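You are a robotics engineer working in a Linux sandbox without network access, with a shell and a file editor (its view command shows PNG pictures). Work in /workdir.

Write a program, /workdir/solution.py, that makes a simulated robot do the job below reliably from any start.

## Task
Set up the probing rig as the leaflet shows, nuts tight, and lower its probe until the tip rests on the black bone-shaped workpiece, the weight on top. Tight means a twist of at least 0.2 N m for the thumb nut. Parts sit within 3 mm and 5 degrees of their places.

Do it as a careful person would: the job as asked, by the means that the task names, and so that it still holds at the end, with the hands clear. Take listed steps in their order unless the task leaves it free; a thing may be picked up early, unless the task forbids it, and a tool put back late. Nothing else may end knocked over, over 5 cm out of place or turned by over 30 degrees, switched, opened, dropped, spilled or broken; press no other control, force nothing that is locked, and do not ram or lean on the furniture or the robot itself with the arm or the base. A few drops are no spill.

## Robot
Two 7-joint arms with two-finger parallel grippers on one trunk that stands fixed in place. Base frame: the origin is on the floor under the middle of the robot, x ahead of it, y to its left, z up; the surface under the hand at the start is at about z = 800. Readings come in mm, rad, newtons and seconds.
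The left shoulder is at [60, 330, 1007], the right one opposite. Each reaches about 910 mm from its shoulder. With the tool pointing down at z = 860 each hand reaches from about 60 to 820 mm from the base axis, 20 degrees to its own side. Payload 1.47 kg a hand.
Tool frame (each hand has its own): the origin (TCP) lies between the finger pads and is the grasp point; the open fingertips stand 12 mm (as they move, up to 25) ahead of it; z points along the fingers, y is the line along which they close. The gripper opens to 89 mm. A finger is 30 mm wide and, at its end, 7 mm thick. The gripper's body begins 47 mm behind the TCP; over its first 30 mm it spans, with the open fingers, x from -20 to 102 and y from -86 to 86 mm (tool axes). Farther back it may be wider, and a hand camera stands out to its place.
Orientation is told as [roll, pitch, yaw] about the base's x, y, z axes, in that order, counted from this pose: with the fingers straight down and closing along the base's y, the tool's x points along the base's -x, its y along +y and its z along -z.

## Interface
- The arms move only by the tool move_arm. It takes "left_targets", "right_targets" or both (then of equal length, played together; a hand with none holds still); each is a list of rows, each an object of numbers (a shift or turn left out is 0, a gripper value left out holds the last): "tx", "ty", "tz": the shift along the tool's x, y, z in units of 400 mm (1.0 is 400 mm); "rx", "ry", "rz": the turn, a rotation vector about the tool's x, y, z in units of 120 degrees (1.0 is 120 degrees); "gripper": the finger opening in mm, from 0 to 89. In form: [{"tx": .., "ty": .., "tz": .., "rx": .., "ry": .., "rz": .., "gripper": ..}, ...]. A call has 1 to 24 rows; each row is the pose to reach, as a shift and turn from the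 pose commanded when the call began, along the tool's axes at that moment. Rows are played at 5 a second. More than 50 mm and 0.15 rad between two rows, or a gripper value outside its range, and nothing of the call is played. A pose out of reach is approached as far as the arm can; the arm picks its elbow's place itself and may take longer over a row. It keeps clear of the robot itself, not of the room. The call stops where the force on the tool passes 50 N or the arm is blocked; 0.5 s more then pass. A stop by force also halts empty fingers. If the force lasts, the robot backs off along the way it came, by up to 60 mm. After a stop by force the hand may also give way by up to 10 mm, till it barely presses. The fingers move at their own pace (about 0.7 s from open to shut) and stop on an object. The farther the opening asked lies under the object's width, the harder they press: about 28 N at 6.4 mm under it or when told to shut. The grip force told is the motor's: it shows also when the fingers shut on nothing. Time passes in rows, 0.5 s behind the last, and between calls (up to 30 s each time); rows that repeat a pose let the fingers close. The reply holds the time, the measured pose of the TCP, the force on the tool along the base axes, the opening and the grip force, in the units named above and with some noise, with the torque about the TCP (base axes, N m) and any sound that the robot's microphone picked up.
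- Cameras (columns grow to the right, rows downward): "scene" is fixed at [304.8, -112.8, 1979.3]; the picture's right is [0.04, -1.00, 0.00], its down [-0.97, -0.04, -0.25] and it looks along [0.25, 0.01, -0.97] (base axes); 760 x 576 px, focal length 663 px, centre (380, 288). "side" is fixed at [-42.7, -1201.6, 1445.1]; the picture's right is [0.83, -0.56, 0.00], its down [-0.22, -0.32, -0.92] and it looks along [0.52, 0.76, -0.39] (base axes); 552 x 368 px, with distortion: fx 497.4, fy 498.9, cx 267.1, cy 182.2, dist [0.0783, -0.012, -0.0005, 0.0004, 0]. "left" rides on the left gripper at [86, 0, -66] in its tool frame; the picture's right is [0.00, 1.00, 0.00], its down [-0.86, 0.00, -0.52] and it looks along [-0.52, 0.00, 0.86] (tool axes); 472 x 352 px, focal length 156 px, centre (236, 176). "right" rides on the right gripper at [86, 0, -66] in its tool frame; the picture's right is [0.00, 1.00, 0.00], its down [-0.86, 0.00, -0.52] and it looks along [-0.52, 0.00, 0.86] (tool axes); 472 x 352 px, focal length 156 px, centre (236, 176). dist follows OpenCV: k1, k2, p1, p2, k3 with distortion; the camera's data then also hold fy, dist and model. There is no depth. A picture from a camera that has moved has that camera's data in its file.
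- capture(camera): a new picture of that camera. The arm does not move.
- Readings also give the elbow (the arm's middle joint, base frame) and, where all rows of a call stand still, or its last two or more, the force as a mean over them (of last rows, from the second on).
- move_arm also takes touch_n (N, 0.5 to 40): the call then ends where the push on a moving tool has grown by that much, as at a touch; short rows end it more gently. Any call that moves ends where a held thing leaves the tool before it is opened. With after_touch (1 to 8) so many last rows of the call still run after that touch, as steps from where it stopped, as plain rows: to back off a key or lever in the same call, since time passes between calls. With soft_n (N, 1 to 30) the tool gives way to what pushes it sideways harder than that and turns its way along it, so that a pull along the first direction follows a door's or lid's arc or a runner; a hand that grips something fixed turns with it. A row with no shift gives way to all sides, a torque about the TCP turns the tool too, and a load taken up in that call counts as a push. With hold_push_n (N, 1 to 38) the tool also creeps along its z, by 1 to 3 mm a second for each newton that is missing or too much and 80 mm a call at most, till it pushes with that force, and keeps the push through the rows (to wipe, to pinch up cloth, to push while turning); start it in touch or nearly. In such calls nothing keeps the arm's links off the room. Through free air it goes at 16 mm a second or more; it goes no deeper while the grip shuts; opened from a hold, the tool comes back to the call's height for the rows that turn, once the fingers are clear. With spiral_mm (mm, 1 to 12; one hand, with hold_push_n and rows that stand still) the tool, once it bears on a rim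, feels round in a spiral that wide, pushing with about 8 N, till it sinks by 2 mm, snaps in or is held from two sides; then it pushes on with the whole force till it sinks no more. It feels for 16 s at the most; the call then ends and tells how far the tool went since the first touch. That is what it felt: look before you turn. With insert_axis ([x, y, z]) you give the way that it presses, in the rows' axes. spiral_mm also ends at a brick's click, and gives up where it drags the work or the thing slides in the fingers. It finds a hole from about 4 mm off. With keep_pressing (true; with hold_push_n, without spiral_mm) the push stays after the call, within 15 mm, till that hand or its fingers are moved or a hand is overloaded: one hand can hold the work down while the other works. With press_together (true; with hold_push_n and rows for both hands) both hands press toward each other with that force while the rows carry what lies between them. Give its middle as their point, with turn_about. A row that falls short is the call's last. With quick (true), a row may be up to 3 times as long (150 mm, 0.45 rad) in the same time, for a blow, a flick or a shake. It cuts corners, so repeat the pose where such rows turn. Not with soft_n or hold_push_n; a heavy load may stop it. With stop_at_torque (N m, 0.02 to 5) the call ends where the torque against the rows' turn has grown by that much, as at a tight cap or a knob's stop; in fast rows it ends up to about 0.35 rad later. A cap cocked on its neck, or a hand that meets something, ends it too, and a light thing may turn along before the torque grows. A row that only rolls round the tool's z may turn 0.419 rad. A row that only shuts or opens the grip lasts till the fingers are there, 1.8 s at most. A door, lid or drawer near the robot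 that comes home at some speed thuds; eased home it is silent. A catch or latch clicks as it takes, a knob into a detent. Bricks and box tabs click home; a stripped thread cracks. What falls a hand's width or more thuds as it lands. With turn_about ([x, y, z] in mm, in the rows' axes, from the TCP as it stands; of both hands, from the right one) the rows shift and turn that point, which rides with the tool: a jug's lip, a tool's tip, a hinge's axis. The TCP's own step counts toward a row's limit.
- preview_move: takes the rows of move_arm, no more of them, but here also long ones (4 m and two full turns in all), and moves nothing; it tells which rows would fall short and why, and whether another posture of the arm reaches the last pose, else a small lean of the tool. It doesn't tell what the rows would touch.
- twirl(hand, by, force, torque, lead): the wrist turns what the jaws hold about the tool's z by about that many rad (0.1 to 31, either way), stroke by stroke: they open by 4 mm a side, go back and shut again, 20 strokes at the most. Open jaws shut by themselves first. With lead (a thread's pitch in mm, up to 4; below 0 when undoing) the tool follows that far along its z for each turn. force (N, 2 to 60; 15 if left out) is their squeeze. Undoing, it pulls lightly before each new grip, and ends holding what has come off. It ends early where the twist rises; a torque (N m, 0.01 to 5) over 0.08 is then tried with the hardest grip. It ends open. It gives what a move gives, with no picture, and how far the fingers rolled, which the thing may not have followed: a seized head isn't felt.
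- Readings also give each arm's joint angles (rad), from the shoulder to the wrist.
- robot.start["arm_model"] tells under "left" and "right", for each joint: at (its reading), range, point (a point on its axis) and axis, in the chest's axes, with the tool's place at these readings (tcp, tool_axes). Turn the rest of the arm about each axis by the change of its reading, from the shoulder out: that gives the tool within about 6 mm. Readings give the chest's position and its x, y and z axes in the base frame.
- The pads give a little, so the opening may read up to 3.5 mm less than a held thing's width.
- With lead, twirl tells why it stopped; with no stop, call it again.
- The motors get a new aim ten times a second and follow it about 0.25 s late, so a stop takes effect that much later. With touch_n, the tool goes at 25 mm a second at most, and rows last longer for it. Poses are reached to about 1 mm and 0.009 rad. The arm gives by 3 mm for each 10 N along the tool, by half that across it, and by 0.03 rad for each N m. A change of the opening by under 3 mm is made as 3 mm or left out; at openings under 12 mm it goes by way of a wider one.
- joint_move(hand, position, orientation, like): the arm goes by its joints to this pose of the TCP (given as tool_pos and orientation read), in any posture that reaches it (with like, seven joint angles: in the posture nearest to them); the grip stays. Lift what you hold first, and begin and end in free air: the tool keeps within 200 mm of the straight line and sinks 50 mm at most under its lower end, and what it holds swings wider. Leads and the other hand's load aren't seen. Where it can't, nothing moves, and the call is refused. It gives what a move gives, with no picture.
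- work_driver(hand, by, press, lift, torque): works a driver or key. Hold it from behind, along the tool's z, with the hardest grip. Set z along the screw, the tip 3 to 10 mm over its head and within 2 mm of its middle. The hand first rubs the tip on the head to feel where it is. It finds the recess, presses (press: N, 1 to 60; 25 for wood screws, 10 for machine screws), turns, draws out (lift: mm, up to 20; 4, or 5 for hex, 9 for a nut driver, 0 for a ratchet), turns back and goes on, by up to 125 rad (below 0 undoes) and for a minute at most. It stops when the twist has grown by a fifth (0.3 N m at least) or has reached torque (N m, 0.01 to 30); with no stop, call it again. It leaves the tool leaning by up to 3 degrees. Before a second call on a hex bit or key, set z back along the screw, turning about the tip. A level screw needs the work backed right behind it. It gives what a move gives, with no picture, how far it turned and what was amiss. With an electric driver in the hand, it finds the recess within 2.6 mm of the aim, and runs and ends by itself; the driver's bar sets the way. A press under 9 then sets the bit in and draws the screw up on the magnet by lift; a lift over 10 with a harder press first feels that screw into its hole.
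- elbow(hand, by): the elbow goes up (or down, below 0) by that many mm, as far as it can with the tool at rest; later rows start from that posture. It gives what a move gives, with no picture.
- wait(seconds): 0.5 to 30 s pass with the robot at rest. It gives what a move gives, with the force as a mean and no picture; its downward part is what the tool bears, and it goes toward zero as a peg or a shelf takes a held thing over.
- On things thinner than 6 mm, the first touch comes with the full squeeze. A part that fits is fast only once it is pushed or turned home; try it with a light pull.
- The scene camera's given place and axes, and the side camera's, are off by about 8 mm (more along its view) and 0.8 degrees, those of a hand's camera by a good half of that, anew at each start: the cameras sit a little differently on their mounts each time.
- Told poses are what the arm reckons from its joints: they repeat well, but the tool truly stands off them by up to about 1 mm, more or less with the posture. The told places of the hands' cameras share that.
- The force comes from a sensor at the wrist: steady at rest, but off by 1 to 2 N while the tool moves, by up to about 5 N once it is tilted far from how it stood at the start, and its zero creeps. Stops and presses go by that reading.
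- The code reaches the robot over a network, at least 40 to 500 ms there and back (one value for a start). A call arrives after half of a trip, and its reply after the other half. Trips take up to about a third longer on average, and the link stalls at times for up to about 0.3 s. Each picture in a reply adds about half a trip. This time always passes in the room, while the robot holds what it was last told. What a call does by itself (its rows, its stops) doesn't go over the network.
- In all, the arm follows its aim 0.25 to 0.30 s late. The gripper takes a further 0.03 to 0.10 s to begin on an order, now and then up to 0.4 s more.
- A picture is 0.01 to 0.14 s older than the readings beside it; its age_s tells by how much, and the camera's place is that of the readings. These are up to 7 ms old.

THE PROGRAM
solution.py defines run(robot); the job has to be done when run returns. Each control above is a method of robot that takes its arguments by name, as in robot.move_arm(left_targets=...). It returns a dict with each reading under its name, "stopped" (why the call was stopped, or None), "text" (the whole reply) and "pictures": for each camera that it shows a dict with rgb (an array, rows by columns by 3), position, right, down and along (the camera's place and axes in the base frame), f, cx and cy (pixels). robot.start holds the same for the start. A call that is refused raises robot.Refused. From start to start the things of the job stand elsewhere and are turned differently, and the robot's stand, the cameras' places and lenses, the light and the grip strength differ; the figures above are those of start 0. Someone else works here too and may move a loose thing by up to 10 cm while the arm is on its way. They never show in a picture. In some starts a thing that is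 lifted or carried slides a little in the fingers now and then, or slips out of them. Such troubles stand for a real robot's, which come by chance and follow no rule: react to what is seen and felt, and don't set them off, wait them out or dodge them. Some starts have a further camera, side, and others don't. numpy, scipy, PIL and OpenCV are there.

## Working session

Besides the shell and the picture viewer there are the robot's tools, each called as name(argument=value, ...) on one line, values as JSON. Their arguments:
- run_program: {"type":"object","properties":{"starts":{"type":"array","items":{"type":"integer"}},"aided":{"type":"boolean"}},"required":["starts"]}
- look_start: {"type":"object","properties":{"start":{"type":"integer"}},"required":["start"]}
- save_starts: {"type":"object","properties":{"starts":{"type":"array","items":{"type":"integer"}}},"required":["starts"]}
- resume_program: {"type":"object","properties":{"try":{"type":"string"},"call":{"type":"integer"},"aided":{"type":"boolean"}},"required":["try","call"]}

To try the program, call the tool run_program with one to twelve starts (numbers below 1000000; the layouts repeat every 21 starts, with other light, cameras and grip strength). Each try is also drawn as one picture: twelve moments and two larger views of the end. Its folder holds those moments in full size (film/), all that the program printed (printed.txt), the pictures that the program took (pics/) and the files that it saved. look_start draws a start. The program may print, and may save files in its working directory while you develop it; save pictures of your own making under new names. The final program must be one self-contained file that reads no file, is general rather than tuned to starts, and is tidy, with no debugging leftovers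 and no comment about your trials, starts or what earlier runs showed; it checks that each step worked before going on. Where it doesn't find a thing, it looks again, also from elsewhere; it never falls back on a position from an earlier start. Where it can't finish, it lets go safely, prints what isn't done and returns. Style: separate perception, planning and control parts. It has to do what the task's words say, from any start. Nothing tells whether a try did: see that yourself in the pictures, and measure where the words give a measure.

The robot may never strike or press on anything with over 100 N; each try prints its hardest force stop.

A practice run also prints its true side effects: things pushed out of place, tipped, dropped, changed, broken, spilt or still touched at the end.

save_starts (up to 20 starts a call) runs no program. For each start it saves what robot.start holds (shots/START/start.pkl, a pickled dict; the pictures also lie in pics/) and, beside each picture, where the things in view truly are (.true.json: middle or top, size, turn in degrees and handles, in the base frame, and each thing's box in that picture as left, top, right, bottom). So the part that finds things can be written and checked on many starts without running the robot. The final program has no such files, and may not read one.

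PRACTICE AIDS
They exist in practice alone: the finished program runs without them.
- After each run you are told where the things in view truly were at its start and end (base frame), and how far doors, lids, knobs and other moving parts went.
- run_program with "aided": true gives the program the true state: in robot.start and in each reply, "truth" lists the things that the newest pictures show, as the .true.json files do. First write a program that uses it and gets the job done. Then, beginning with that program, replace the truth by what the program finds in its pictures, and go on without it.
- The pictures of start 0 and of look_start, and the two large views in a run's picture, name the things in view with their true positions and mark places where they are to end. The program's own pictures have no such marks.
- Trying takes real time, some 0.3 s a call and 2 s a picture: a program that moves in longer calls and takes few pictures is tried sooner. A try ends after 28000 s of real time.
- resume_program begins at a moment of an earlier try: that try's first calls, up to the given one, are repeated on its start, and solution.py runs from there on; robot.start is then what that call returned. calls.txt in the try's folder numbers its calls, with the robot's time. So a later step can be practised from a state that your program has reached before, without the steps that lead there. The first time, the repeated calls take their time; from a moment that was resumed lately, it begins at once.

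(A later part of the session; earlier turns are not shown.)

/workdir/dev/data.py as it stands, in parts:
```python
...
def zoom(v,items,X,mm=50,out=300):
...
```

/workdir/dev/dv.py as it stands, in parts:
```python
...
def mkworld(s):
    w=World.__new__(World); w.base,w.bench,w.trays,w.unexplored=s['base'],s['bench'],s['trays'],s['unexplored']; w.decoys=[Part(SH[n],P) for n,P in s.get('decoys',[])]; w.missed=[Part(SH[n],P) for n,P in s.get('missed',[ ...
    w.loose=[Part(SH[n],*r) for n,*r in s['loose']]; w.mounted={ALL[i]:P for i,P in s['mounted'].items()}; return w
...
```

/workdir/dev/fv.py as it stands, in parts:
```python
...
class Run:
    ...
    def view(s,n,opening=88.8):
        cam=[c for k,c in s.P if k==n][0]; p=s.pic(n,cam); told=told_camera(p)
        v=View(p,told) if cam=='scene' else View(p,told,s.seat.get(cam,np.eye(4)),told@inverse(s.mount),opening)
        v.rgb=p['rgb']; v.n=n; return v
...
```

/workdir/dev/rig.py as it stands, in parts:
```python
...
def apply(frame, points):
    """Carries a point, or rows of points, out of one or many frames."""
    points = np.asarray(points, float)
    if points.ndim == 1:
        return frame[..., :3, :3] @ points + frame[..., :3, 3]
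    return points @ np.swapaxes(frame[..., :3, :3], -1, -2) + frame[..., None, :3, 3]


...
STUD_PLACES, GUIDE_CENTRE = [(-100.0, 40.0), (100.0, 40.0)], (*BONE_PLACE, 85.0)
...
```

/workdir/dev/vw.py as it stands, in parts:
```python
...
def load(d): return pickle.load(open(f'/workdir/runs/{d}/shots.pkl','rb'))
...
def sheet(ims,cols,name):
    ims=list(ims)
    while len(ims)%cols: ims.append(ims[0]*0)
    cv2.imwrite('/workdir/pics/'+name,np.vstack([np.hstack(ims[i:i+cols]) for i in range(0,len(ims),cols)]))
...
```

```bash
cd /workdir/dev && cat > h4.py <<'X'
from h2 import *
R=Run(sys.argv[1]); R.seat,nx,s=pickle.load(open(f'sv/{sys.argv[2]}.pkl','rb')); w=mkworld(s); G=apply(w.base,GUIDE_CENTRE); ims=[]
for n in map(int,sys.argv[3:]):
    im=zoom(R.view(n),[],G+[0,0,5],80,300); cv2.putText(im,str(n),(5,20),0,.7,(0,255,0),2); ims.append(im)
sheet(ims,4,'a.png')
X
python3 h4.py 041_start199 039_start199 1282 1299 1305 1308 1314 1332 1338 1341 1347 1364 1370 1373 1379 1396 1403 1406
```

```text
(no output)
```

View /workdir/pics/a.png

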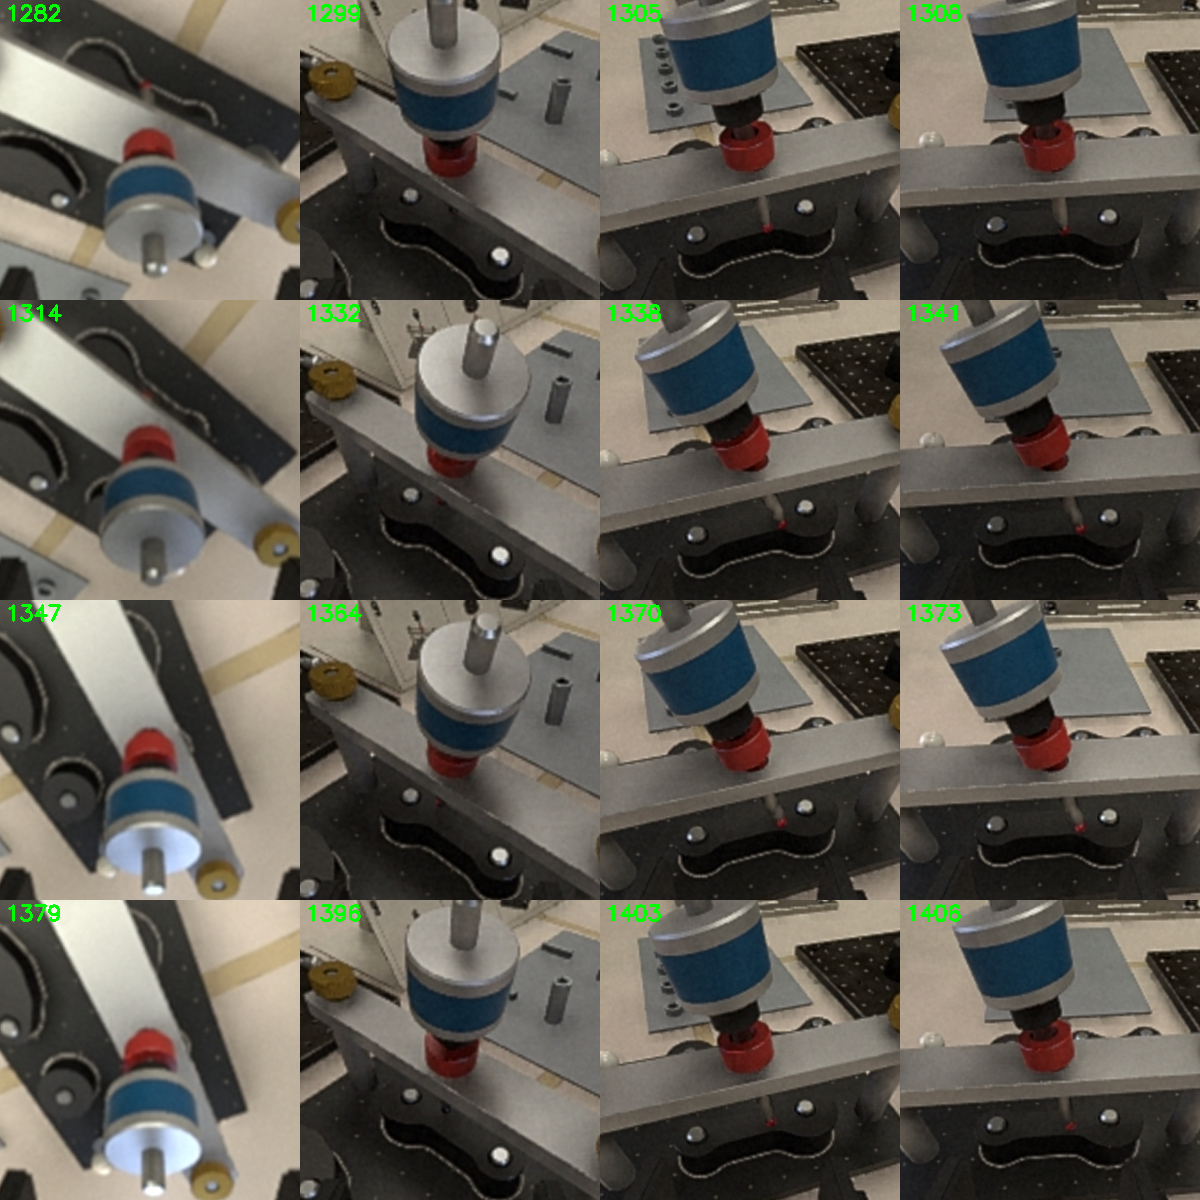

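```bash
cd /workdir && cat cfg.json && ls src dev | head -100 && wc -l src/* && cat build.py
```

```text
{"start":199,"run":"039_start199","loose":[],"mounted":16,"hand":1,"spot":[578,-63,900],"stirrings":24}
dev:
__pycache__
ba.py
bench.py
bot.py
c1.py
data.py
dv.py
ed.py
epi.py
epi_rec.py
exp.py
exp_head.py
exp_head2.py
f1.pkl
f1.py
f2.py
fv.py
g1.pkl
g1.py
g2.py
g3.py
g4.py
g5.py
g5.txt
g6.py
g7.py
g8.py
g9.py
h1.py
h2.py
h3.py
h4.py
kin.py
l1.py
l2.py
m1.py
mkck.py
o1.txt
o2.txt
p1.py
p2.py
q1.py
q2.py
r1.py
r2.py
r3.py
r4.py
r5.py
res.py
rig.py
s1.py
s2.py
s3.py
solution_029.py
solution_037.py
solution_039.py
sv
t1.py
t1b.py
t2.py
t3.py
t4.py
t5.py
t6.py
t7.py
t8.py
top.py
u1.py
u2.py
u3.py
vw.py
w1.py
w10.py
w10_0.pkl
w10_1.pkl
w11.py
w2.py
w3.py
w4.py
w5.py
w6.py
w7.py
w8.py
w9.py
wev.pkl
wrows.pkl
x1.py
x2.py

src:
a_geometry.py
b_shapes.py
c_perception.py
d_planning.py
e_control.py
f_job.py
   197 src/a_geometry.py
   384 src/b_shapes.py
   850 src/c_perception.py
   687 src/d_planning.py
   319 src/e_control.py
   509 src/f_job.py
  2946 total
import glob,sys
src=''.join(open(f).read() for f in sorted(glob.glob('/workdir/src/*.py'))).rstrip()+'\n'
open('/workdir/dev/rig.py','w').write(src)
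if len(sys.argv)>1:
    if sys.argv[1]!='final': src+='\n\n'+open(sys.argv[1]).read()
    open('/workdir/solution.py','w').write(src)
```

```bash
cd /workdir && cat src/f_job.py
```

```text
# ======================================================================================================================
# The job
# ======================================================================================================================

# Vantages are (turn from straight ahead, distance, lean); sights and areas are told for the bench's left side.
BASE_VANTAGES = [(0.0, 260.0, 0.3), (-2.2, 190.0, 0.0), (-1.2, 190.0, 0.5), (0.0, 190.0, 0.0), (1.2, 190.0, 0.5),
                 (2.2, 190.0, 0.0)]
WIDE_VANTAGES = [(-2.0, 190.0, 0.1), (-0.8, 190.0, 0.4), (0.0, 220.0, 0.0), (0.8, 190.0, 0.4), (2.0, 190.0, 0.1)]
CLOSE_VANTAGES = [(-1.3, 135.0, 0.25), (0.0, 135.0, 0.1), (1.3, 135.0, 0.25)]
SIDE_VANTAGES = [(-1.0, 160.0, 1.2), (0.0, 160.0, 1.2), (1.0, 160.0, 1.2)]
GAUGING_VANTAGES = [(-1.3, 160.0, 1.2), (-0.5, 160.0, 1.2), (0.5, 160.0, 1.2), (1.3, 160.0, 1.2)]
SWEEP_VANTAGES = [(1.0, 0.1), (-1.0, 0.1), (0.3, 0.45), (-1.8, 0.3)]
TRAY_SIGHTS = [(-110, 190), (-10, 190), (85, 190), (85, 330), (-10, 330), (-110, 330),
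               (-110, 470), (-10, 470), (85, 470)]
OUTER_SIGHTS = [(40, 560), (-130, 580), (-270, 500), (-270, 340), (-270, 180), (-270, 30),
                (-130, 30), (10, 30), (140, 60)]
TRAY_AREA, WHOLE_AREA = ((-200.0, 150.0), (60.0, 600.0)), ((-402.0, 200.0), (-40.0, 692.0))
MOST_SETBACKS, MOST_ACTIONS, MOST_DRAGS = 15, 70, 3

# How far the bare probe may lean and the weight may stand off its place, by the number of times that they were righted.
LEAN_LIMITS = ([0, 3, 6], np.radians([3.0, 3.6, 4.5]))
OFFSET_LIMITS = ([0, 9, 16, 22, 26], [2.1, 2.3, 2.6, 3.0, 7.0])
LADEN_LEAN, FALLEN_LEAN = np.radians(7.5), np.radians(11.0)


class Job:
    """Carries out the leaflet's steps, one hand at a time."""

    def __init__(self, robot):
        self.robot = robot
        self.troubles = (Setback, robot.Refused)
        self.hands = [Hand(robot, "left"), Hand(robot, "right")]
        self.hand = self.hands[0]
        self.world = self.planner = self.move = self.stance = self.base_home = self.first_scene = None
        self.tightened, self.first_things, self.allowance = [], [], np.zeros(3)
        self.drags = self.truings = self.stirrings = self.sweeps = 0

    def take_turn(self, hand):
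        """Gets the other hand out of the way."""
        for other in self.hands:
            if other is not hand:
                other.park(self.world.terrain())
        self.hand = hand
        return hand

    def by_turn(self):
        """Both hands, the one that is at work first."""
        return sorted(self.hands, key=lambda hand: hand is not self.hand)

    # Looking

    def take_bearings(self):
        """Finds the bench, the base, the true seats of the hands' cameras, the trays and the parts."""
        for overview in self.overviews():
            try:
                self.world = World(overview)
                for side, hand in enumerate(self.hands):
                    self.survey_side(side, self.find_base(self.take_turn(hand)))
            except self.troubles as trouble:
                print(f"Looking again: {trouble}")
                continue
            self.world.unexplored, self.first_things = [], self.world.snapshot()
            self.planner = Planner(self.world, [hand.arm for hand in self.hands])
            self.base_home = self.world.base[:3, 3]
            return
        raise Setback("the bench and the base were not made out")

    def overviews(self):
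        """Views of the whole bench: from the scene camera, then from each hand held high."""
        unknown = Terrain(TABLE_LEVEL + 170.0, [])
        self.first_scene = self.overview(unknown)
        yield self.first_scene
        for looker in (*self.hands, None):
            yield self.overview(unknown, looker)

    def overview(self, terrain, looker=None):
        for hand in self.by_turn():
            hand.park(terrain)
        if looker:
            looker.look_from(terrain, np.array([560.0, 0.0, TABLE_LEVEL]), [(0.0, 430.0, 0.3)])
        camera = looker.name if looker else "scene"
        picture = self.robot.capture(camera=camera)["pictures"][camera]
        return View(picture, told_camera(picture))

    def find_base(self, hand):
        """Looks at the base from all round, which also shows how the hand's camera sits."""
        world = self.world
        hand.seat = np.eye(4)
        views = hand.look_from(world.terrain(), world.base[:3, 3], BASE_VANTAGES)
        if len(views) < 3:
            raise Setback("the base is out of reach")
        first = find_print(views[0], world.base, 35.0, np.radians([-3.0, 0.0, 3.0, 177.0, 180.0, 183.0]))
        guess = pose([*first.pose[:2, 3], world.base[2, 3]], about("z", heading(first.pose)))
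        fits = [first] + [find_print(view, guess, 25.0, np.zeros(1)) for view in views[1:]]
        sightings = [(view, found) for view, found in zip(views, fits) if found.support > 0.3]
        if len(sightings) < 3:
            raise Setback("the base's pattern was not made out")
        world.base, hand.seat = calibrate(sightings, guess)
        for view in views:
            view.correct(hand.seat)
        return views

    def look_over(self, side, sights):
        hand, terrain, views = self.take_turn(self.hands[side]), self.world.terrain(), []
        for k, (x, y) in enumerate(sights):
            target = apply(self.world.bench, [x, (1 - 2 * side) * y, 10.0])
            turned, lean = SWEEP_VANTAGES[self.sweeps % len(SWEEP_VANTAGES)]
            views += hand.look_from(terrain, target, [(turned if k % 2 else -turned, 180.0, lean)])
        return views

    def survey_side(self, side, views):
        """Finds one tray and the parts that belong on it, looking further afield for any that are not near it."""
        world = self.world
        views = views + self.look_over(side, TRAY_SIGHTS)
        world.trays[side] = find_plate(TRAY, views, world.bench @ pose([*TRAY_PLACES[side], 0.0]), 70.0, 0.15).pose
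        if side == 0:
            world.bench = find_plate(BOARD, views, world.bench, 45.0, 0.05).pose
        else:
            world.missed.append(world.probe_in_tube())
        for sights, area in (([], TRAY_AREA), (OUTER_SIGHTS, WHOLE_AREA)):
            if any(world.lacking(shape) for shape in TRAY_PARTS[side]):
                views += self.look_over(side, sights)
                for shape in TRAY_PARTS[side]:
                    world.search(shape, views, world.table_points(side, area))
        world.clear_missed(STEPS[0], views)

    def look_round(self, spot, vantages):
        """Views of a spot by the nearer hand, and by the other if those are too few."""
        views = []
        for hand in sorted(self.hands, key=lambda hand: apart(hand.arm.shoulder, spot) - 60.0 * (hand is self.hand)):
            if len(views) < 3:
                views += self.take_turn(hand).look_from(self.world.terrain(), spot, vantages)
        if not views:
            raise Setback("a place cannot be looked at")
        return views

    def gauge_lean(self, views):
        """Finds how the swaying parts stand; if all then seems done, both hands take a second look from all round."""
        world = self.world
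        world.follow_swaying(views)
        if not self.due():
            spot = apply(world.base, GUIDE_CENTRE)
            for hand in self.by_turn():
                views = views + self.take_turn(hand).look_from(world.terrain(), spot, GAUGING_VANTAGES)
            world.follow_base(views)
            world.follow_swaying(views)

    def examine(self, step, part):
        """Finds a doubtful part anew in close views."""
        part.examined = True
        views = self.look_round(part.centre, CLOSE_VANTAGES)
        self.world.miss(part)
        self.world.review(step, views, part.centre, 35.0)
        if not any(apart(other.centre, part.centre) < 45.0 for other in self.world.at_hand(part.shape)):
            self.world.decoys.append(part)

    def seek(self, step):
        """Looks for a step's part wherever the scene camera shows something new, and then all over the table."""
        world = self.world
        with world.unsure_of(step):
            self.hand.rise(world.terrain())
            scene = self.overview(world.terrain())
        spots = [spot for spot in changed_places(self.first_scene, scene, self.first_things + world.snapshot())
                 if world.on_table(spot, -30.0)
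                 and min(apart(spot, hand.arm.shoulder) for hand in self.hands) < FARTHEST_REACH]
        for spot in spots[:4]:
            if not world.at_hand(step.shape):
                with contextlib.suppress(Setback):
                    self.recover(step, spot)
        if step not in world.mounted and not world.at_hand(step.shape):
            self.sweep(step)

    def sweep(self, step):
        """Searches the whole table for a step's part, at last also taking faint signs and parts that lie on others."""
        world = self.world
        self.sweeps += 1
        with world.unsure_of(step):
            self.hand.rise(world.terrain())
            sides = [self.look_over(side, TRAY_SIGHTS + OUTER_SIGHTS) for side in range(2)]
        for (least, on_top), (side, views) in itertools.product(
                [(World.SURE, False), (World.LIKELY, False), (World.LIKELY, True), (0.26, False)], enumerate(sides)):
            if not world.at_hand(step.shape):
                world.search(step.shape, views, world.table_points(side, WHOLE_AREA), least, on_top)
        world.clear_missed(step, sides[0] + sides[1])
        if not world.at_hand(step.shape):
            world.decoys = [decoy for decoy in world.decoys if decoy.shape is not step.shape]
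            raise Setback(f"the {step.shape.name} was not found", world.goal(step)[:3, 3])

    # Handling

    def draw_base_near(self, step):
        """Drags the base a little way by a stud whose nut could not be turned where it stands; tells whether it did."""
        world = self.world
        if self.drags >= MOST_DRAGS or not any(mate in STUDS for mate in step.mates):
            return False
        if (way := self.planner.drawing_near(LONGEST_DRAG - apart(world.base[:3, 3], self.base_home))) is None:
            return False
        self.drags += 1
        number, stance, pull = way
        hand = self.take_turn(self.hands[number])
        hand.grip(WIDE_OPEN)
        over = hand.lift_to_clear(stance.tool, world.base[2, 3] + STUD_HEIGHT)
        hand.hover(world.terrain(), stance, over)
        hand.glide(raised(stance.tool, over))
        hand.glide(stance.tool)
        hand.drag(pull)
        world.base = shifted(world.base, (hand.tool[:3, 3] - stance.tool[:3, 3]) * [1.0, 1.0, 0.0])
        hand.glide(raised(hand.aim, over))
        self.recover(step, world.base[:3, 3])
        return True

    def nudge(self, step, part):
        """Draws a part that cannot be grasped where it lies towards more room, and looks where it has got to."""
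        world = self.world
        number, self.stance, shift = self.planner.nudging(part)
        hand, tool = self.take_turn(self.hands[number]), self.stance.tool
        hand.grip(0.0)
        hand.hover(world.terrain(), self.stance, 30.0)
        hand.glide(raised(tool, 12.0))
        met = hand.nudge(tool, shift)
        moved = (hand.tool[:3, 3] - tool[:3, 3]) * [1.0, 1.0, 0.0]
        part.pose = shifted(part.pose, moved)
        world.miss(part, decoy=not met)
        hand.glide(raised(hand.aim, 20.0), 20.0)
        if not met:
            raise Setback(f"the fingers did not meet the {part.shape.name}", part.centre)
        self.recover(step, part.centre - moved / 2)

    def pick(self, hand, part, move):
        """Takes a part if two looks on the way down show that it is where it was; tells whether it did."""
        world, self.move, self.stance, planned = self.world, move, move.pick, part.centre
        relative, way_out = inverse(part.pose) @ move.pick.tool, part.pose[:3, 2] if part.engaged else UP
        hand.grip(move.width + PICK_GAP)
        over = hand.lift_to_clear(move.pick.tool, part.skin[:, 2].max())
        hand.hover(world.terrain(), move.pick, over + 35.0)
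        views = []
        for _ in range(2):
            views.append(hand.look())
            neighbours = [other for other in world.loose if not other.examined and other is not part]
            for missing in world.gone(neighbours, views) if world.follow_part(part, views) else [part]:
                world.miss(missing)
                raise Setback(f"the {missing.shape.name} is not where it was", missing.centre)
            if apart(part.centre, planned) > 6.0:
                hand.rise(world.terrain())
                return False
            hand.glide(shifted(part.pose @ relative, over * way_out))
        tool = part.pose @ relative
        if hand.feel(tool):
            hand.line(raised(hand.aim, 0.7))
        short = inverse(hand.tool) @ tool
        load = Part(part.shape, shifted(move.hold, short[:3, 3] * [1.0, 0.0, 1.0]))
        if short[2, 3] > 5.0 or not hand.take(load, move.width):
            world.miss(part, decoy=hand.opening < 3.0)
            raise Setback(f"the fingers did not get hold of the {part.shape.name}", part.centre)
        world.loose.remove(part)
        if part.engaged:
            hand.feel(shifted(hand.aim, part.engaged * way_out), 8.0)
        hand.rise(world.terrain(), max(20.0, move.source.depth + 8.0))
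        return True

    def carry(self, hand, move):
        """Brings the load over its target and checks how it sits in the fingers; gives the views taken on the way."""
        self.stance = move.place
        hand.hover(self.world.terrain(), move.place, move.target.depth + 45.0)
        views = [hand.look()]
        hand.glide(raised(move.place.tool, move.target.depth + 20.0))
        views.append(hand.look())
        hand.load.pose = self.world.follow_load(hand.load, views, move.pick.tool[2, :3])
        return views

    def put_down(self, hand, move):
        world, shape = self.world, hand.load.shape
        self.carry(hand, move)
        tool = move.placing(move.target.frame, hand.load.pose)
        hand.glide(raised(tool, move.target.depth + 12.0))
        hand.feel(raised(tool, -4.0), 2.5, 1.5)
        frame = settled(shape, hand.tool @ hand.load.pose, world.ground())
        world.loose.append(Part(shape, frame, examined=move.target.gap < TIPPING_GAP))
        hand.let_go(move.target.gap)
        hand.rise(world.terrain(), 20.0)

    def mount(self, hand, move, step):
        """Sets the load in its place, and looks whether it stays there."""
        world = self.world
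        views = self.carry(hand, move)
        if not world.follow_base(views, hand.load):
            raise Setback("the base is not where it was", world.base[:3, 3])
        world.follow_mates(step, views, hand.load)
        tool = move.placing(world.goal(step), hand.load.pose)
        hand.glide(raised(tool, step.stroke + 12.0))
        if step.sways:
            hand.dab_home(dab_targets(tool, hand.load), step.stroke)
        else:
            hand.slide_home(raised(tool, step.thread), step.stroke - step.thread)
        if step.thread and move.source.grasps.axial[move.grasp]:
            hand.screw(max(0.0, ROLL_RANGE - hand.rolled))
        placed = Part(step.shape, raised(world.goal(step), step.thread))
        world.missed.append(placed)
        hand.let_go()
        views = [hand.look()]
        hand.rise(world.terrain(), 35.0)
        views.append(hand.look())
        if step.sways:
            views += self.look_round(apply(world.base, GUIDE_CENTRE), SIDE_VANTAGES)
        world.follow_base(views)
        found = world.find_on_place(step, views)
        if found.support < World.PRESENT or not world.in_place(step, found.pose):
            raise Setback(f"the {step.shape.name} is not seen in its place", world.goal(step)[:3, 3])
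        world.missed.remove(placed)
        world.mounted[step] = inverse(world.base) @ found.pose
        self.gauge_lean(views)

    def true_up(self, step):
        """Sets the probe upright in its guide, after taking off what lies on it."""
        world = self.world
        for later in [other for other in world.mounted if step in other.mates]:
            frame = world.base @ world.mounted.pop(later)
            world.loose.append(Part(later.shape, frame, examined=True, engaged=later.stroke))
        if in_the_way := world.in_the_way(step):
            self.shift(step, in_the_way[0], self.planner.clearing(in_the_way[0]), False)
            return
        self.truings += 1
        leaning = world.base @ world.mounted[step]
        fallen = tilt(leaning) > FALLEN_LEAN
        with self.hand_round(step, fallen) as correction:
            self.hand.true_up(6.0 + 12.0 * (tilt(leaning) > 0.12), leaning[:3, 2] if fallen else UP, correction)

    def centre(self, step):
        """Brings the weight nearer to the guide's axis, aiming beside it to allow for how it came to rest before."""
        self.stirrings += 1
        with self.hand_round(step) as correction:
            self.hand.stir(shifted(correction, self.allowance))
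        offset = self.world.offset(step)
        excess = np.clip(np.linalg.norm(offset) - 2.0, 0.0, 2.0)
        self.allowance = 0.85 * self.allowance - 0.45 * excess * unit(offset)

    @contextlib.contextmanager
    def hand_round(self, step, slanting=False):
        """Has an open hand round a swaying part, giving the motion that would right it; then looks how it leans.

        The hand stands as for the upright part, which the pads then square, unless it is to be `slanting` with it."""
        world = self.world
        move = self.planner.on_the_spot(step, slanting)
        hand, self.stance = self.take_turn(self.hands[move.arm]), move.place
        hand.grip(move.width + SWAYING_GAP)
        over = hand.lift_to_clear(move.place.tool, world.goal(step)[2, 3] + step.shape.height)
        hand.hover(world.terrain(), move.place, over)
        world.follow_base([hand.look()])
        leaning, upright = world.base @ world.mounted[step], world.upright(step)
        tool = move.placing(leaning if slanting else upright, move.hold)
        hand.glide(raised(tool, over))
        hand.glide(tool)
        yield righting(step.shape, leaning, upright, np.zeros(3) if slanting else tool[:3, 1])
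        hand.glide(raised(hand.aim, over))
        hand.rise(world.terrain())
        views = self.look_round(apply(world.base, GUIDE_CENTRE), SIDE_VANTAGES)
        world.follow_base(views)
        self.gauge_lean(views)

    def tighten(self, step):
        """Screws a nut down to its seat and makes it tight."""
        world = self.world
        move = self.planner.on_the_spot(step)
        hand, self.stance = self.take_turn(self.hands[move.arm]), move.place
        hand.grip(NUT_OPENING)
        hand.hover(world.terrain(), move.place, 45.0)
        if not world.follow_base([hand.look()]):
            raise Setback("the base is not where it was", world.base[:3, 3])
        tool = move.placing(world.goal(step), move.hold)
        hand.glide(raised(tool, 25.0))
        hand.glide(tool)
        hand.run_down(tool[:3, 3], step.thread)
        hand.glide(raised(hand.aim, 30.0))
        hand.grip(0.0)
        top = apply(world.goal(step), NUT.height * UP) - finger_reach(0.0) * tool[:3, 2]
        twist = 0.0
        for _ in range(3):
            if twist < 1.3 * TIGHT:
                twist = max(twist, hand.wring(top))
        if twist < 1.1 * TIGHT:
            raise Setback(f"the nut bore only {twist:.2f} N m")
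        world.mounted[step] = pose(step.place)
        self.tightened.append(step)
        hand.rise(world.terrain(), 20.0)

    # Getting on

    def finished(self, step):
        if not self.world or step not in self.world.mounted:
            return False
        if step.shape is PROBE and not any(step in other.mates for other in self.world.mounted):
            return tilt(self.world.mounted[step]) < np.interp(self.truings, *LEAN_LIMITS)
        if step.shape is PROBE:
            return tilt(self.world.mounted[step]) < LADEN_LEAN
        if step.shape is WEIGHT:
            return np.linalg.norm(self.world.offset(step)) < np.interp(self.stirrings, *OFFSET_LIMITS)
        return not step.thread or step in self.tightened

    def lack(self, step):
        """What an unfinished step still needs, in words."""
        if not self.world or step not in self.world.mounted:
            return f"placing a {step.shape.name}"
        return f"tightening a {step.shape.name}" if step.thread else f"setting the {step.shape.name} upright"

    def due(self):
        return next((step for step in STEPS if not self.finished(step)), None)

    def shift(self, step, part, move, direct):
        """Takes a part directly to a step's place or to a rest or, where there is no move for it, nudges it."""
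        try:
            if move is None:
                self.nudge(step, part)
            elif self.pick(self.take_turn(self.hands[move.arm]), part, move):
                if direct:
                    self.mount(self.hand, move, step)
                else:
                    self.put_down(self.hand, move)
        except Setback as setback:
            at_fault = setback.spot is None or apart(setback.spot, part.centre) < 1.0
            if at_fault and part in self.world.loose and part.support < World.SURE:
                self.world.miss(part, decoy=True)
            raise

    def advance(self, step):
        """Does the next thing that the step needs."""
        world, self.stance = self.world, None
        if step in world.mounted and step.thread:
            self.tighten(step)
        elif step in world.mounted and step.shape is PROBE:
            self.true_up(step)
        elif step in world.mounted:
            self.centre(step)
        elif world.doubtful():
            self.examine(step, min(world.doubtful(), key=lambda part: apart(part.centre, self.hand.tool[:3, 3])))
        elif not world.at_hand(step.shape):
            self.seek(step)
        elif not self.draw_base_near(step):
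            self.shift(step, *self.planner.next_move(step))

    def unload(self):
        """Sets aside what the hand holds or, if that fails, sets it down where it is."""
        hand = self.hand
        try:
            hand.loosen()
            if hand.load:
                depth = -self.world.terrain().headroom(apply(hand.tool, hand.load.skin), 9.0)
                hand.rise(self.world.terrain(), depth + 10.0)
                self.put_down(hand, self.planner.cut_short(self.move))
        except self.troubles:
            if hand.load:
                hand.set_down()

    def recover(self, step, spot):
        """Frees the hand, and finds anew what lies round the spot where something went wrong."""
        world = self.world
        spot = np.r_[spot[:2], world.ground().height(spot) + 15.0]
        self.unload()
        with world.unsure_of(step, spot):
            self.hand.rise(world.terrain())
            views = self.look_round(spot, WIDE_VANTAGES)
        world.review(step, views, spot, 150.0)

    def do(self, step):
        """Works at a step for as long as it is due, starting afresh after each setback."""
        setbacks, spot = 0, None
        for _ in range(MOST_ACTIONS):
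            try:
                if spot is not None:
                    self.recover(step, spot)
                    spot = None
                if step is not self.due():
                    return
                self.advance(step)
            except self.troubles as trouble:
                setbacks += 1
                if setbacks > MOST_SETBACKS:
                    raise
                print(f"Trying again: {trouble}")
                if self.stance:
                    self.planner.shunned.append(self.stance.tool)
                if spot is None:
                    spot = getattr(trouble, "spot", None)
                    spot = self.hand.tool[:3, 3] if spot is None else spot
        raise Setback(f"the {step.shape.name} did not get to its place")

    def retire(self):
        """Lets go of anything that is still held, and takes the hands clear."""
        try:
            self.unload()
            self.hand.rise(self.world.terrain())
            for hand in self.by_turn():
                hand.park(self.world.terrain())
        except self.troubles as trouble:
            print(f"The hands may not be clear: {trouble}")


def run(robot):
    job = Job(robot)
    try:
        job.take_bearings()
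        for _ in range(len(STEPS) + 8):
            if step := job.due():
                job.do(step)
    except job.troubles as trouble:
        print(f"Giving up: {trouble}")
    if job.world:
        job.retire()
    left = [job.lack(step) for step in STEPS if not job.finished(step)]
    print("Not done: " + ", ".join(left) if left else "The rig is set up.")
```

```bash
cd /workdir && cat src/e_control.py
```

```text
# ======================================================================================================================
# Control
# ======================================================================================================================

ROLL_RANGE, NUT_OPENING = 2.6, 38.0
SIDEWAYS_GIVE = 0.15


class Hand:
    """One arm with its gripper and camera; `load` is the part that it holds, told in the tool's frame."""

    def __init__(self, robot, name):
        self.robot, self.name, self.reply = robot, name, robot.start
        self.arm = Arm(robot.start, name)
        self.aim = self.tool
        self.mount = inverse(self.tool) @ told_camera(robot.start["pictures"][name])
        self.seat = np.eye(4)
        self.load, self.load_width = None, 0.0

    def read(self, quantity):
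        return np.array(self.reply[f"{self.name}_{quantity}"], float)

    @property
    def tool(self):
        return pose(self.read("tool_pos"), rotation_from_reading(self.read("orientation")))

    @property
    def joints(self):
        return self.read("joint angles")

    @property
    def rolled(self):
        """How far the wrist has turned the tool about its z from the middle of its range."""
        return self.arm.roll_sense * self.joints[6]

    @property
    def opening(self):
        return float(self.read("width"))

    @property
    def load_skin(self):
        return self.load.skin[::3] if self.load else ()

    def height_over(self, frame):
        return self.tool[2, 3] - frame[2, 3]

    def call(self, control, aim, **arguments):
        """Makes a call, keeping track of the commanded pose and the load; tells why it stopped early, if it did."""
        self.reply = getattr(self.robot, control)(**arguments)
        stopped = self.reply["stopped"]
        distance, angle = gap(aim, self.tool)
        self.aim = self.tool if stopped or distance > 2.5 or angle > 0.025 else aim
        if self.load and (self.opening < self.load_width - 5.0 or "left the tool" in str(stopped)):
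            load, self.load = self.load, None
            self.wait(1.5)
            if self.opening > 3.0:
                self.load, self.load_width = load, self.opening
            raise Setback(f"the {load.shape.name} slipped", apply(self.tool, load.centre))
        return stopped

    def play(self, poses, opening=None, **options):
        rows = []
        for step in inverse(self.aim) @ np.array(poses):
            values = np.r_[step[:3, 3] / 400.0, turn_vector(step[:3, :3]) / np.radians(120.0)]
            rows.append(dict(zip(("tx", "ty", "tz", "rx", "ry", "rz"), values.tolist())))
            if opening is not None:
                rows[-1]["gripper"] = float(np.clip(opening, 0.0, 89.0))
        return self.call("move_arm", poses[-1], **{f"{self.name}_targets": rows}, **options)

    def wait(self, seconds=0.5):
        self.call("wait", self.aim, seconds=seconds)

    def grip(self, opening):
        self.play([self.aim] * 2, opening)

    def line(self, target, step=25.0, **options):
        """Moves straight to a pose, in rows of about `step` mm."""
        distance, angle = gap(self.aim, target)
        count = int(np.clip(np.ceil(max(distance / step, angle / 0.1)), 1, 24))
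        return self.play(between(self.aim, target, np.arange(1, count + 1) / count), **options)

    def feel(self, target, force=4.0, step=2.0):
        """Moves straight to a pose until something resists; tells whether something did."""
        count = int(gap(self.aim, target)[0] // (24 * step)) + 1
        legs = between(self.aim, target, np.arange(1, count + 1) / count)
        return any(self.line(leg, step, touch_n=force) for leg in legs)

    def glide(self, target, force=8.0):
        """Moves straight to a pose through what should be free air."""
        if self.feel(target, force, 5.0):
            raise Setback("the hand met something on its way")

    def roll(self, angle, shift=np.zeros(3), step=0.3, **options):
        """Turns about the tool's own axis, with a small shift on the way."""
        count = int(max(abs(angle) / step, np.linalg.norm(shift) / 2.0)) + 1
        shares = np.arange(1, count + 1) / count
        turned = self.aim @ pose(np.zeros(3), about("z", shares * angle))
        return self.play(shifted(turned, np.outer(shares, shift)), **options)

    def swing(self, joints, tool=None):
        """Goes by the joints to a posture, in legs so short that the arm seeks no way of its own."""
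        tool = self.arm.forward(joints[None])[0][0] if tool is None else tool
        change = np.abs(joints - self.joints).max()
        if change < 2.0 and self.arm.bulge(self.joints, joints) < 70.0:
            try:
                if self.call("joint_move", tool, hand=self.name, position=tool[:3, 3].tolist(),
                             orientation=reading_from_rotation(tool[:3, :3]).tolist(), like=joints.tolist()):
                    raise Setback("the arm was stopped on its way", self.tool[:3, 3])
                return
            except self.robot.Refused:
                if change < 0.4:
                    raise
        self.swing((self.joints + joints) / 2)
        if np.abs(joints - self.joints).max() > 0.9 * change:
            raise Setback("the arm did not take the posture that it was to")
        self.swing(joints, tool)

    def try_travel(self, terrain, tool, joints):
        """Goes through free air to a pose in the given posture; tells whether there was a way."""
        for roundabout in (False, True):
            route = plan_route(self.arm, terrain, self.joints, joints, self.opening, self.load_skin, roundabout)
            with contextlib.suppress(self.robot.Refused):
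                for posture in route or ():
                    self.swing(posture, tool if posture is joints else None)
                return route is not None
        return False

    def travel(self, terrain, tool, joints):
        if not self.try_travel(terrain, tool, joints):
            raise Setback("there is no clear way for the arm")

    def hover(self, terrain, stance, height):
        """Travels to a place at least so far over a stance."""
        perch = plan_perch(self.arm, terrain, stance.tool, stance.joints, height, self.opening, self.load_skin)
        if perch is None:
            raise Setback("there is no room for the hand over the place")
        self.travel(terrain, *perch)

    def rise(self, terrain, height=0.0):
        """Goes up by at least `height` and until the arm is free to travel, straight for as long as it can."""
        start = self.aim
        perch = plan_perch(self.arm, terrain, start, self.joints, height, self.opening, self.load_skin)
        wanting = 12.0 - travel_room(terrain, start, self.opening, self.load_skin)
        end = perch[0] if perch else raised(start, np.clip(wanting, height, 160.0))
        ladder = raised(start, np.linspace(0.0, end[2, 3] - start[2, 3], 9))
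        reached = np.sum(np.cumprod(np.isfinite(self.arm.solve(ladder[1:], self.joints)[1])))
        for target in (ladder[reached], end):
            if gap(self.aim, target)[0] > 3.0:
                self.glide(target, 12.0)

    def park(self, terrain):
        if gap(self.tool, self.arm.rest)[0] > 20.0:
            self.travel(terrain, self.arm.rest, self.arm.solve(self.arm.rest[None])[0][0])

    def look(self):
        self.wait()
        picture = self.robot.capture(camera=self.name)["pictures"][self.name]
        return View(picture, self.tool @ self.mount, self.seat, self.tool, self.opening)

    def look_from(self, terrain, target, vantages):
        """Views of a point from each (turn from straight ahead, distance, lean) that the arm can get to."""
        views = []
        for turned, distance, lean in vantages:
            facing = np.arctan2(*(target - self.arm.shoulder)[1::-1]) + turned
            vantage = plan_view(self.arm, terrain, target, facing, distance, lean, self.opening, self.load_skin)
            if vantage is not None and self.try_travel(terrain, *vantage):
                views.append(self.look())
        return views

    def lift_to_clear(self, tool, top):
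        """How far over this pose the tool has to be for the fingers to pass over the height `top`."""
        return max(0.0, top + 6.0 - apply(tool, hand_skin(round(self.opening))[0])[:, 2].min())

    def take(self, load, width):
        """Shuts the fingers on a part that is this wide between them; tells whether they hold it."""
        self.grip(0.0)
        if width - 5.0 < self.opening < width + 3.0:
            self.load, self.load_width = load, self.opening
        return self.load is not None

    def loosen(self):
        """Opens fingers that are shut on anything but a load."""
        if not self.load and (self.read("grasp_force") > 4.0 or self.opening < 3.0):
            self.grip(self.opening + 2.5 + RELEASE_GAP)

    def let_go(self, room=RELEASE_GAP):
        """Opens the fingers and takes them up past the part that they held."""
        top = apply(self.tool, self.load.skin)[:, 2].max()
        self.load = None
        self.grip(self.opening + 2.5 + room)
        self.glide(raised(self.aim, self.lift_to_clear(self.tool, top)))

    def set_down(self):
        """Lowers the load onto whatever is under it, and lets it go."""
        lowest = apply(self.tool, self.load.skin)[:, 2].min()
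        self.feel(raised(self.aim, min(-3.0, TABLE_LEVEL - lowest - 10.0)), 2.5, 1.5)
        self.let_go()

    def slide_home(self, target, stroke):
        """Lowers the load until it bottoms, feeling round for the opening where it lands on a rim."""
        for _ in range(3):
            self.feel(raised(self.aim, target[2, 3] - 3.5 - self.aim[2, 3]))
            before = self.height_over(target)
            if before < 2.5:
                return
            self.play([self.aim] * 2, hold_push_n=10.0, spiral_mm=4.0, insert_axis=(target[:3, :3].T @ -UP).tolist())
            self.line(raised(self.aim, 4.0))
            self.aim = self.tool
            self.feel(raised(self.aim, -6.0))
            if before - self.height_over(target) < 1.5:
                break
        if self.height_over(target) > min(stroke - 3.0, 10.0):
            raise Setback(f"the {self.load.shape.name} did not go home")

    def dab(self, target, stroke):
        """Lowers the load towards a pose; tells whether it went into its opening, and lifts it off the rim if not."""
        self.feel(raised(target, stroke + 4.0))
        if self.feel(raised(target, min(stroke - 6.0, 12.0)), 3.0) and self.height_over(target) > stroke - 10.0:
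            self.line(raised(self.aim, 4.0))
            return False
        return True

    def dab_home(self, targets, stroke):
        """Lowers the load gently until it bottoms, at the first of the targets where it finds its opening."""
        target = next((target for target in targets if self.dab(target, stroke)), None)
        if target is None:
            raise Setback(f"the {self.load.shape.name} did not find its opening")
        for force in (1.5, 3.0, 5.0):
            if self.height_over(target) > 2.5:
                self.feel(raised(target, -9.0), force, 0.9)
        if self.height_over(target) > 12.5:
            raise Setback(f"the {self.load.shape.name} did not go home")

    def stir(self, correction):
        """Moves the part between the fingers by `correction` and leads it round that place in a shrinking spiral.

        This works the foot of the rod that the part sits on to the middle of the rod's guide."""
        opening = self.opening
        self.grip(0.0)
        middle = raised(correction @ self.aim, 0.4)
        self.line(middle, 2.0)
        radii = np.interp(np.arange(96), [0, 12, 84, 95], [4.2, 3.2, 0.9, 0.0])
        spiral = at_height(np.tile(circle(1.0, count=12), (8, 1)) * radii[:, None], 0.0)
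        for turns in np.split(spiral, 4):
            self.play(shifted(middle, turns))
        self.grip(opening)

    def true_up(self, lift, axis, correction):
        """Draws the part between the fingers up along `axis`, moves it by `correction` and sets it down again."""
        opening, start = self.opening, self.aim
        self.grip(0.0)
        self.feel(shifted(start, lift * axis), 8.0)
        self.line(raised(correction @ start, lift), 2.0)
        self.feel(raised(self.aim, -lift - 4.0), 1.0, 0.8)
        self.grip(self.opening + 4.0)
        self.grip(opening)

    def nudge(self, tool, shift):
        """Presses the shut fingertips on what they should meet at a pose, and draws it along as far as it comes easily.

        Tells whether they met anything."""
        if not self.feel(raised(tool, -9.0), 3.0, 1.5):
            return False
        self.line(raised(self.aim, -2.5))
        if self.feel(shifted(self.aim, shift), 10.0, 3.0):
            self.line(shifted(self.aim, -2.0 * unit(shift)))
        return True

    def drag(self, pull):
        """Pulls something heavy along the table, as far as it comes without force, and eases off again."""
        start, way, length = self.tool[:3, 3], unit(pull), np.linalg.norm(pull)
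        for _ in range(int(length / 6.0) + 6):
            left = length - (self.tool[:3, 3] - start) @ way
            if left < 1.5 or abs(self.read("contact_force") @ way) > 40.0:
                break
            self.line(shifted(self.aim, min(left, 6.0) * way), 2.0)
        self.line(shifted(self.aim, -22.0 * way), 6.0)
        self.aim = self.tool

    def screw(self, angle):
        """Turns a gripped nut along its thread; tells whether it came to a stop."""
        return self.roll(angle, -angle / (2 * np.pi) * THREAD_PITCH * UP, stop_at_torque=0.12)

    def run_down(self, seat, thread):
        """Turns the nut between the open fingers down to its seat, stroke by stroke, till the tool is at `seat`."""
        sink = ROLL_RANGE / np.pi * THREAD_PITCH
        for _ in range(int(thread / sink) + 3):
            self.roll(-ROLL_RANGE - self.rolled, seat + sink * UP - self.aim[:3, 3], 0.38)
            self.grip(0.0)
            if abs(self.opening - 2 * NUT.radius) > 5.0:
                raise Setback("the fingers did not close on the nut")
            stopped = self.screw(2 * ROLL_RANGE)
            self.grip(NUT_OPENING)
            if stopped:
                return

    def wring(self, top):
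        """Presses the shut fingertips on a nut's top and turns, which gives more twist than their grip on its rim does.

        `top` is the tool's place when they touch the seated nut. Gives the twist that the nut bore."""
        self.roll(-self.rolled, step=0.38)
        self.glide(pose(top + 10.0 * UP, self.aim[:3, :3]))
        self.wait()
        idle_force, idle_torque = self.read("contact_force"), self.read("wrist_torque")
        self.feel(raised(self.aim, -17.0))
        if not -5.0 < self.tool[2, 3] - top[2] < 3.0:
            raise Setback("the nut is not on its seat")
        self.play([self.aim] * 10, hold_push_n=38.0)
        twist = 0.0
        for _ in range(5):
            pushed = (self.read("contact_force") - idle_force) * [1.0, 1.0, 0.0]
            self.roll(0.12, SIDEWAYS_GIVE * pushed, 0.07, hold_push_n=38.0)
            twist = max(twist, (idle_torque - self.read("wrist_torque")) @ self.tool[:3, 2])
        for _ in range(5):
            if self.tool[2, 3] < top[2] + 8.0:
                self.line(raised(self.aim, 15.0), 5.0)
        return twist
```

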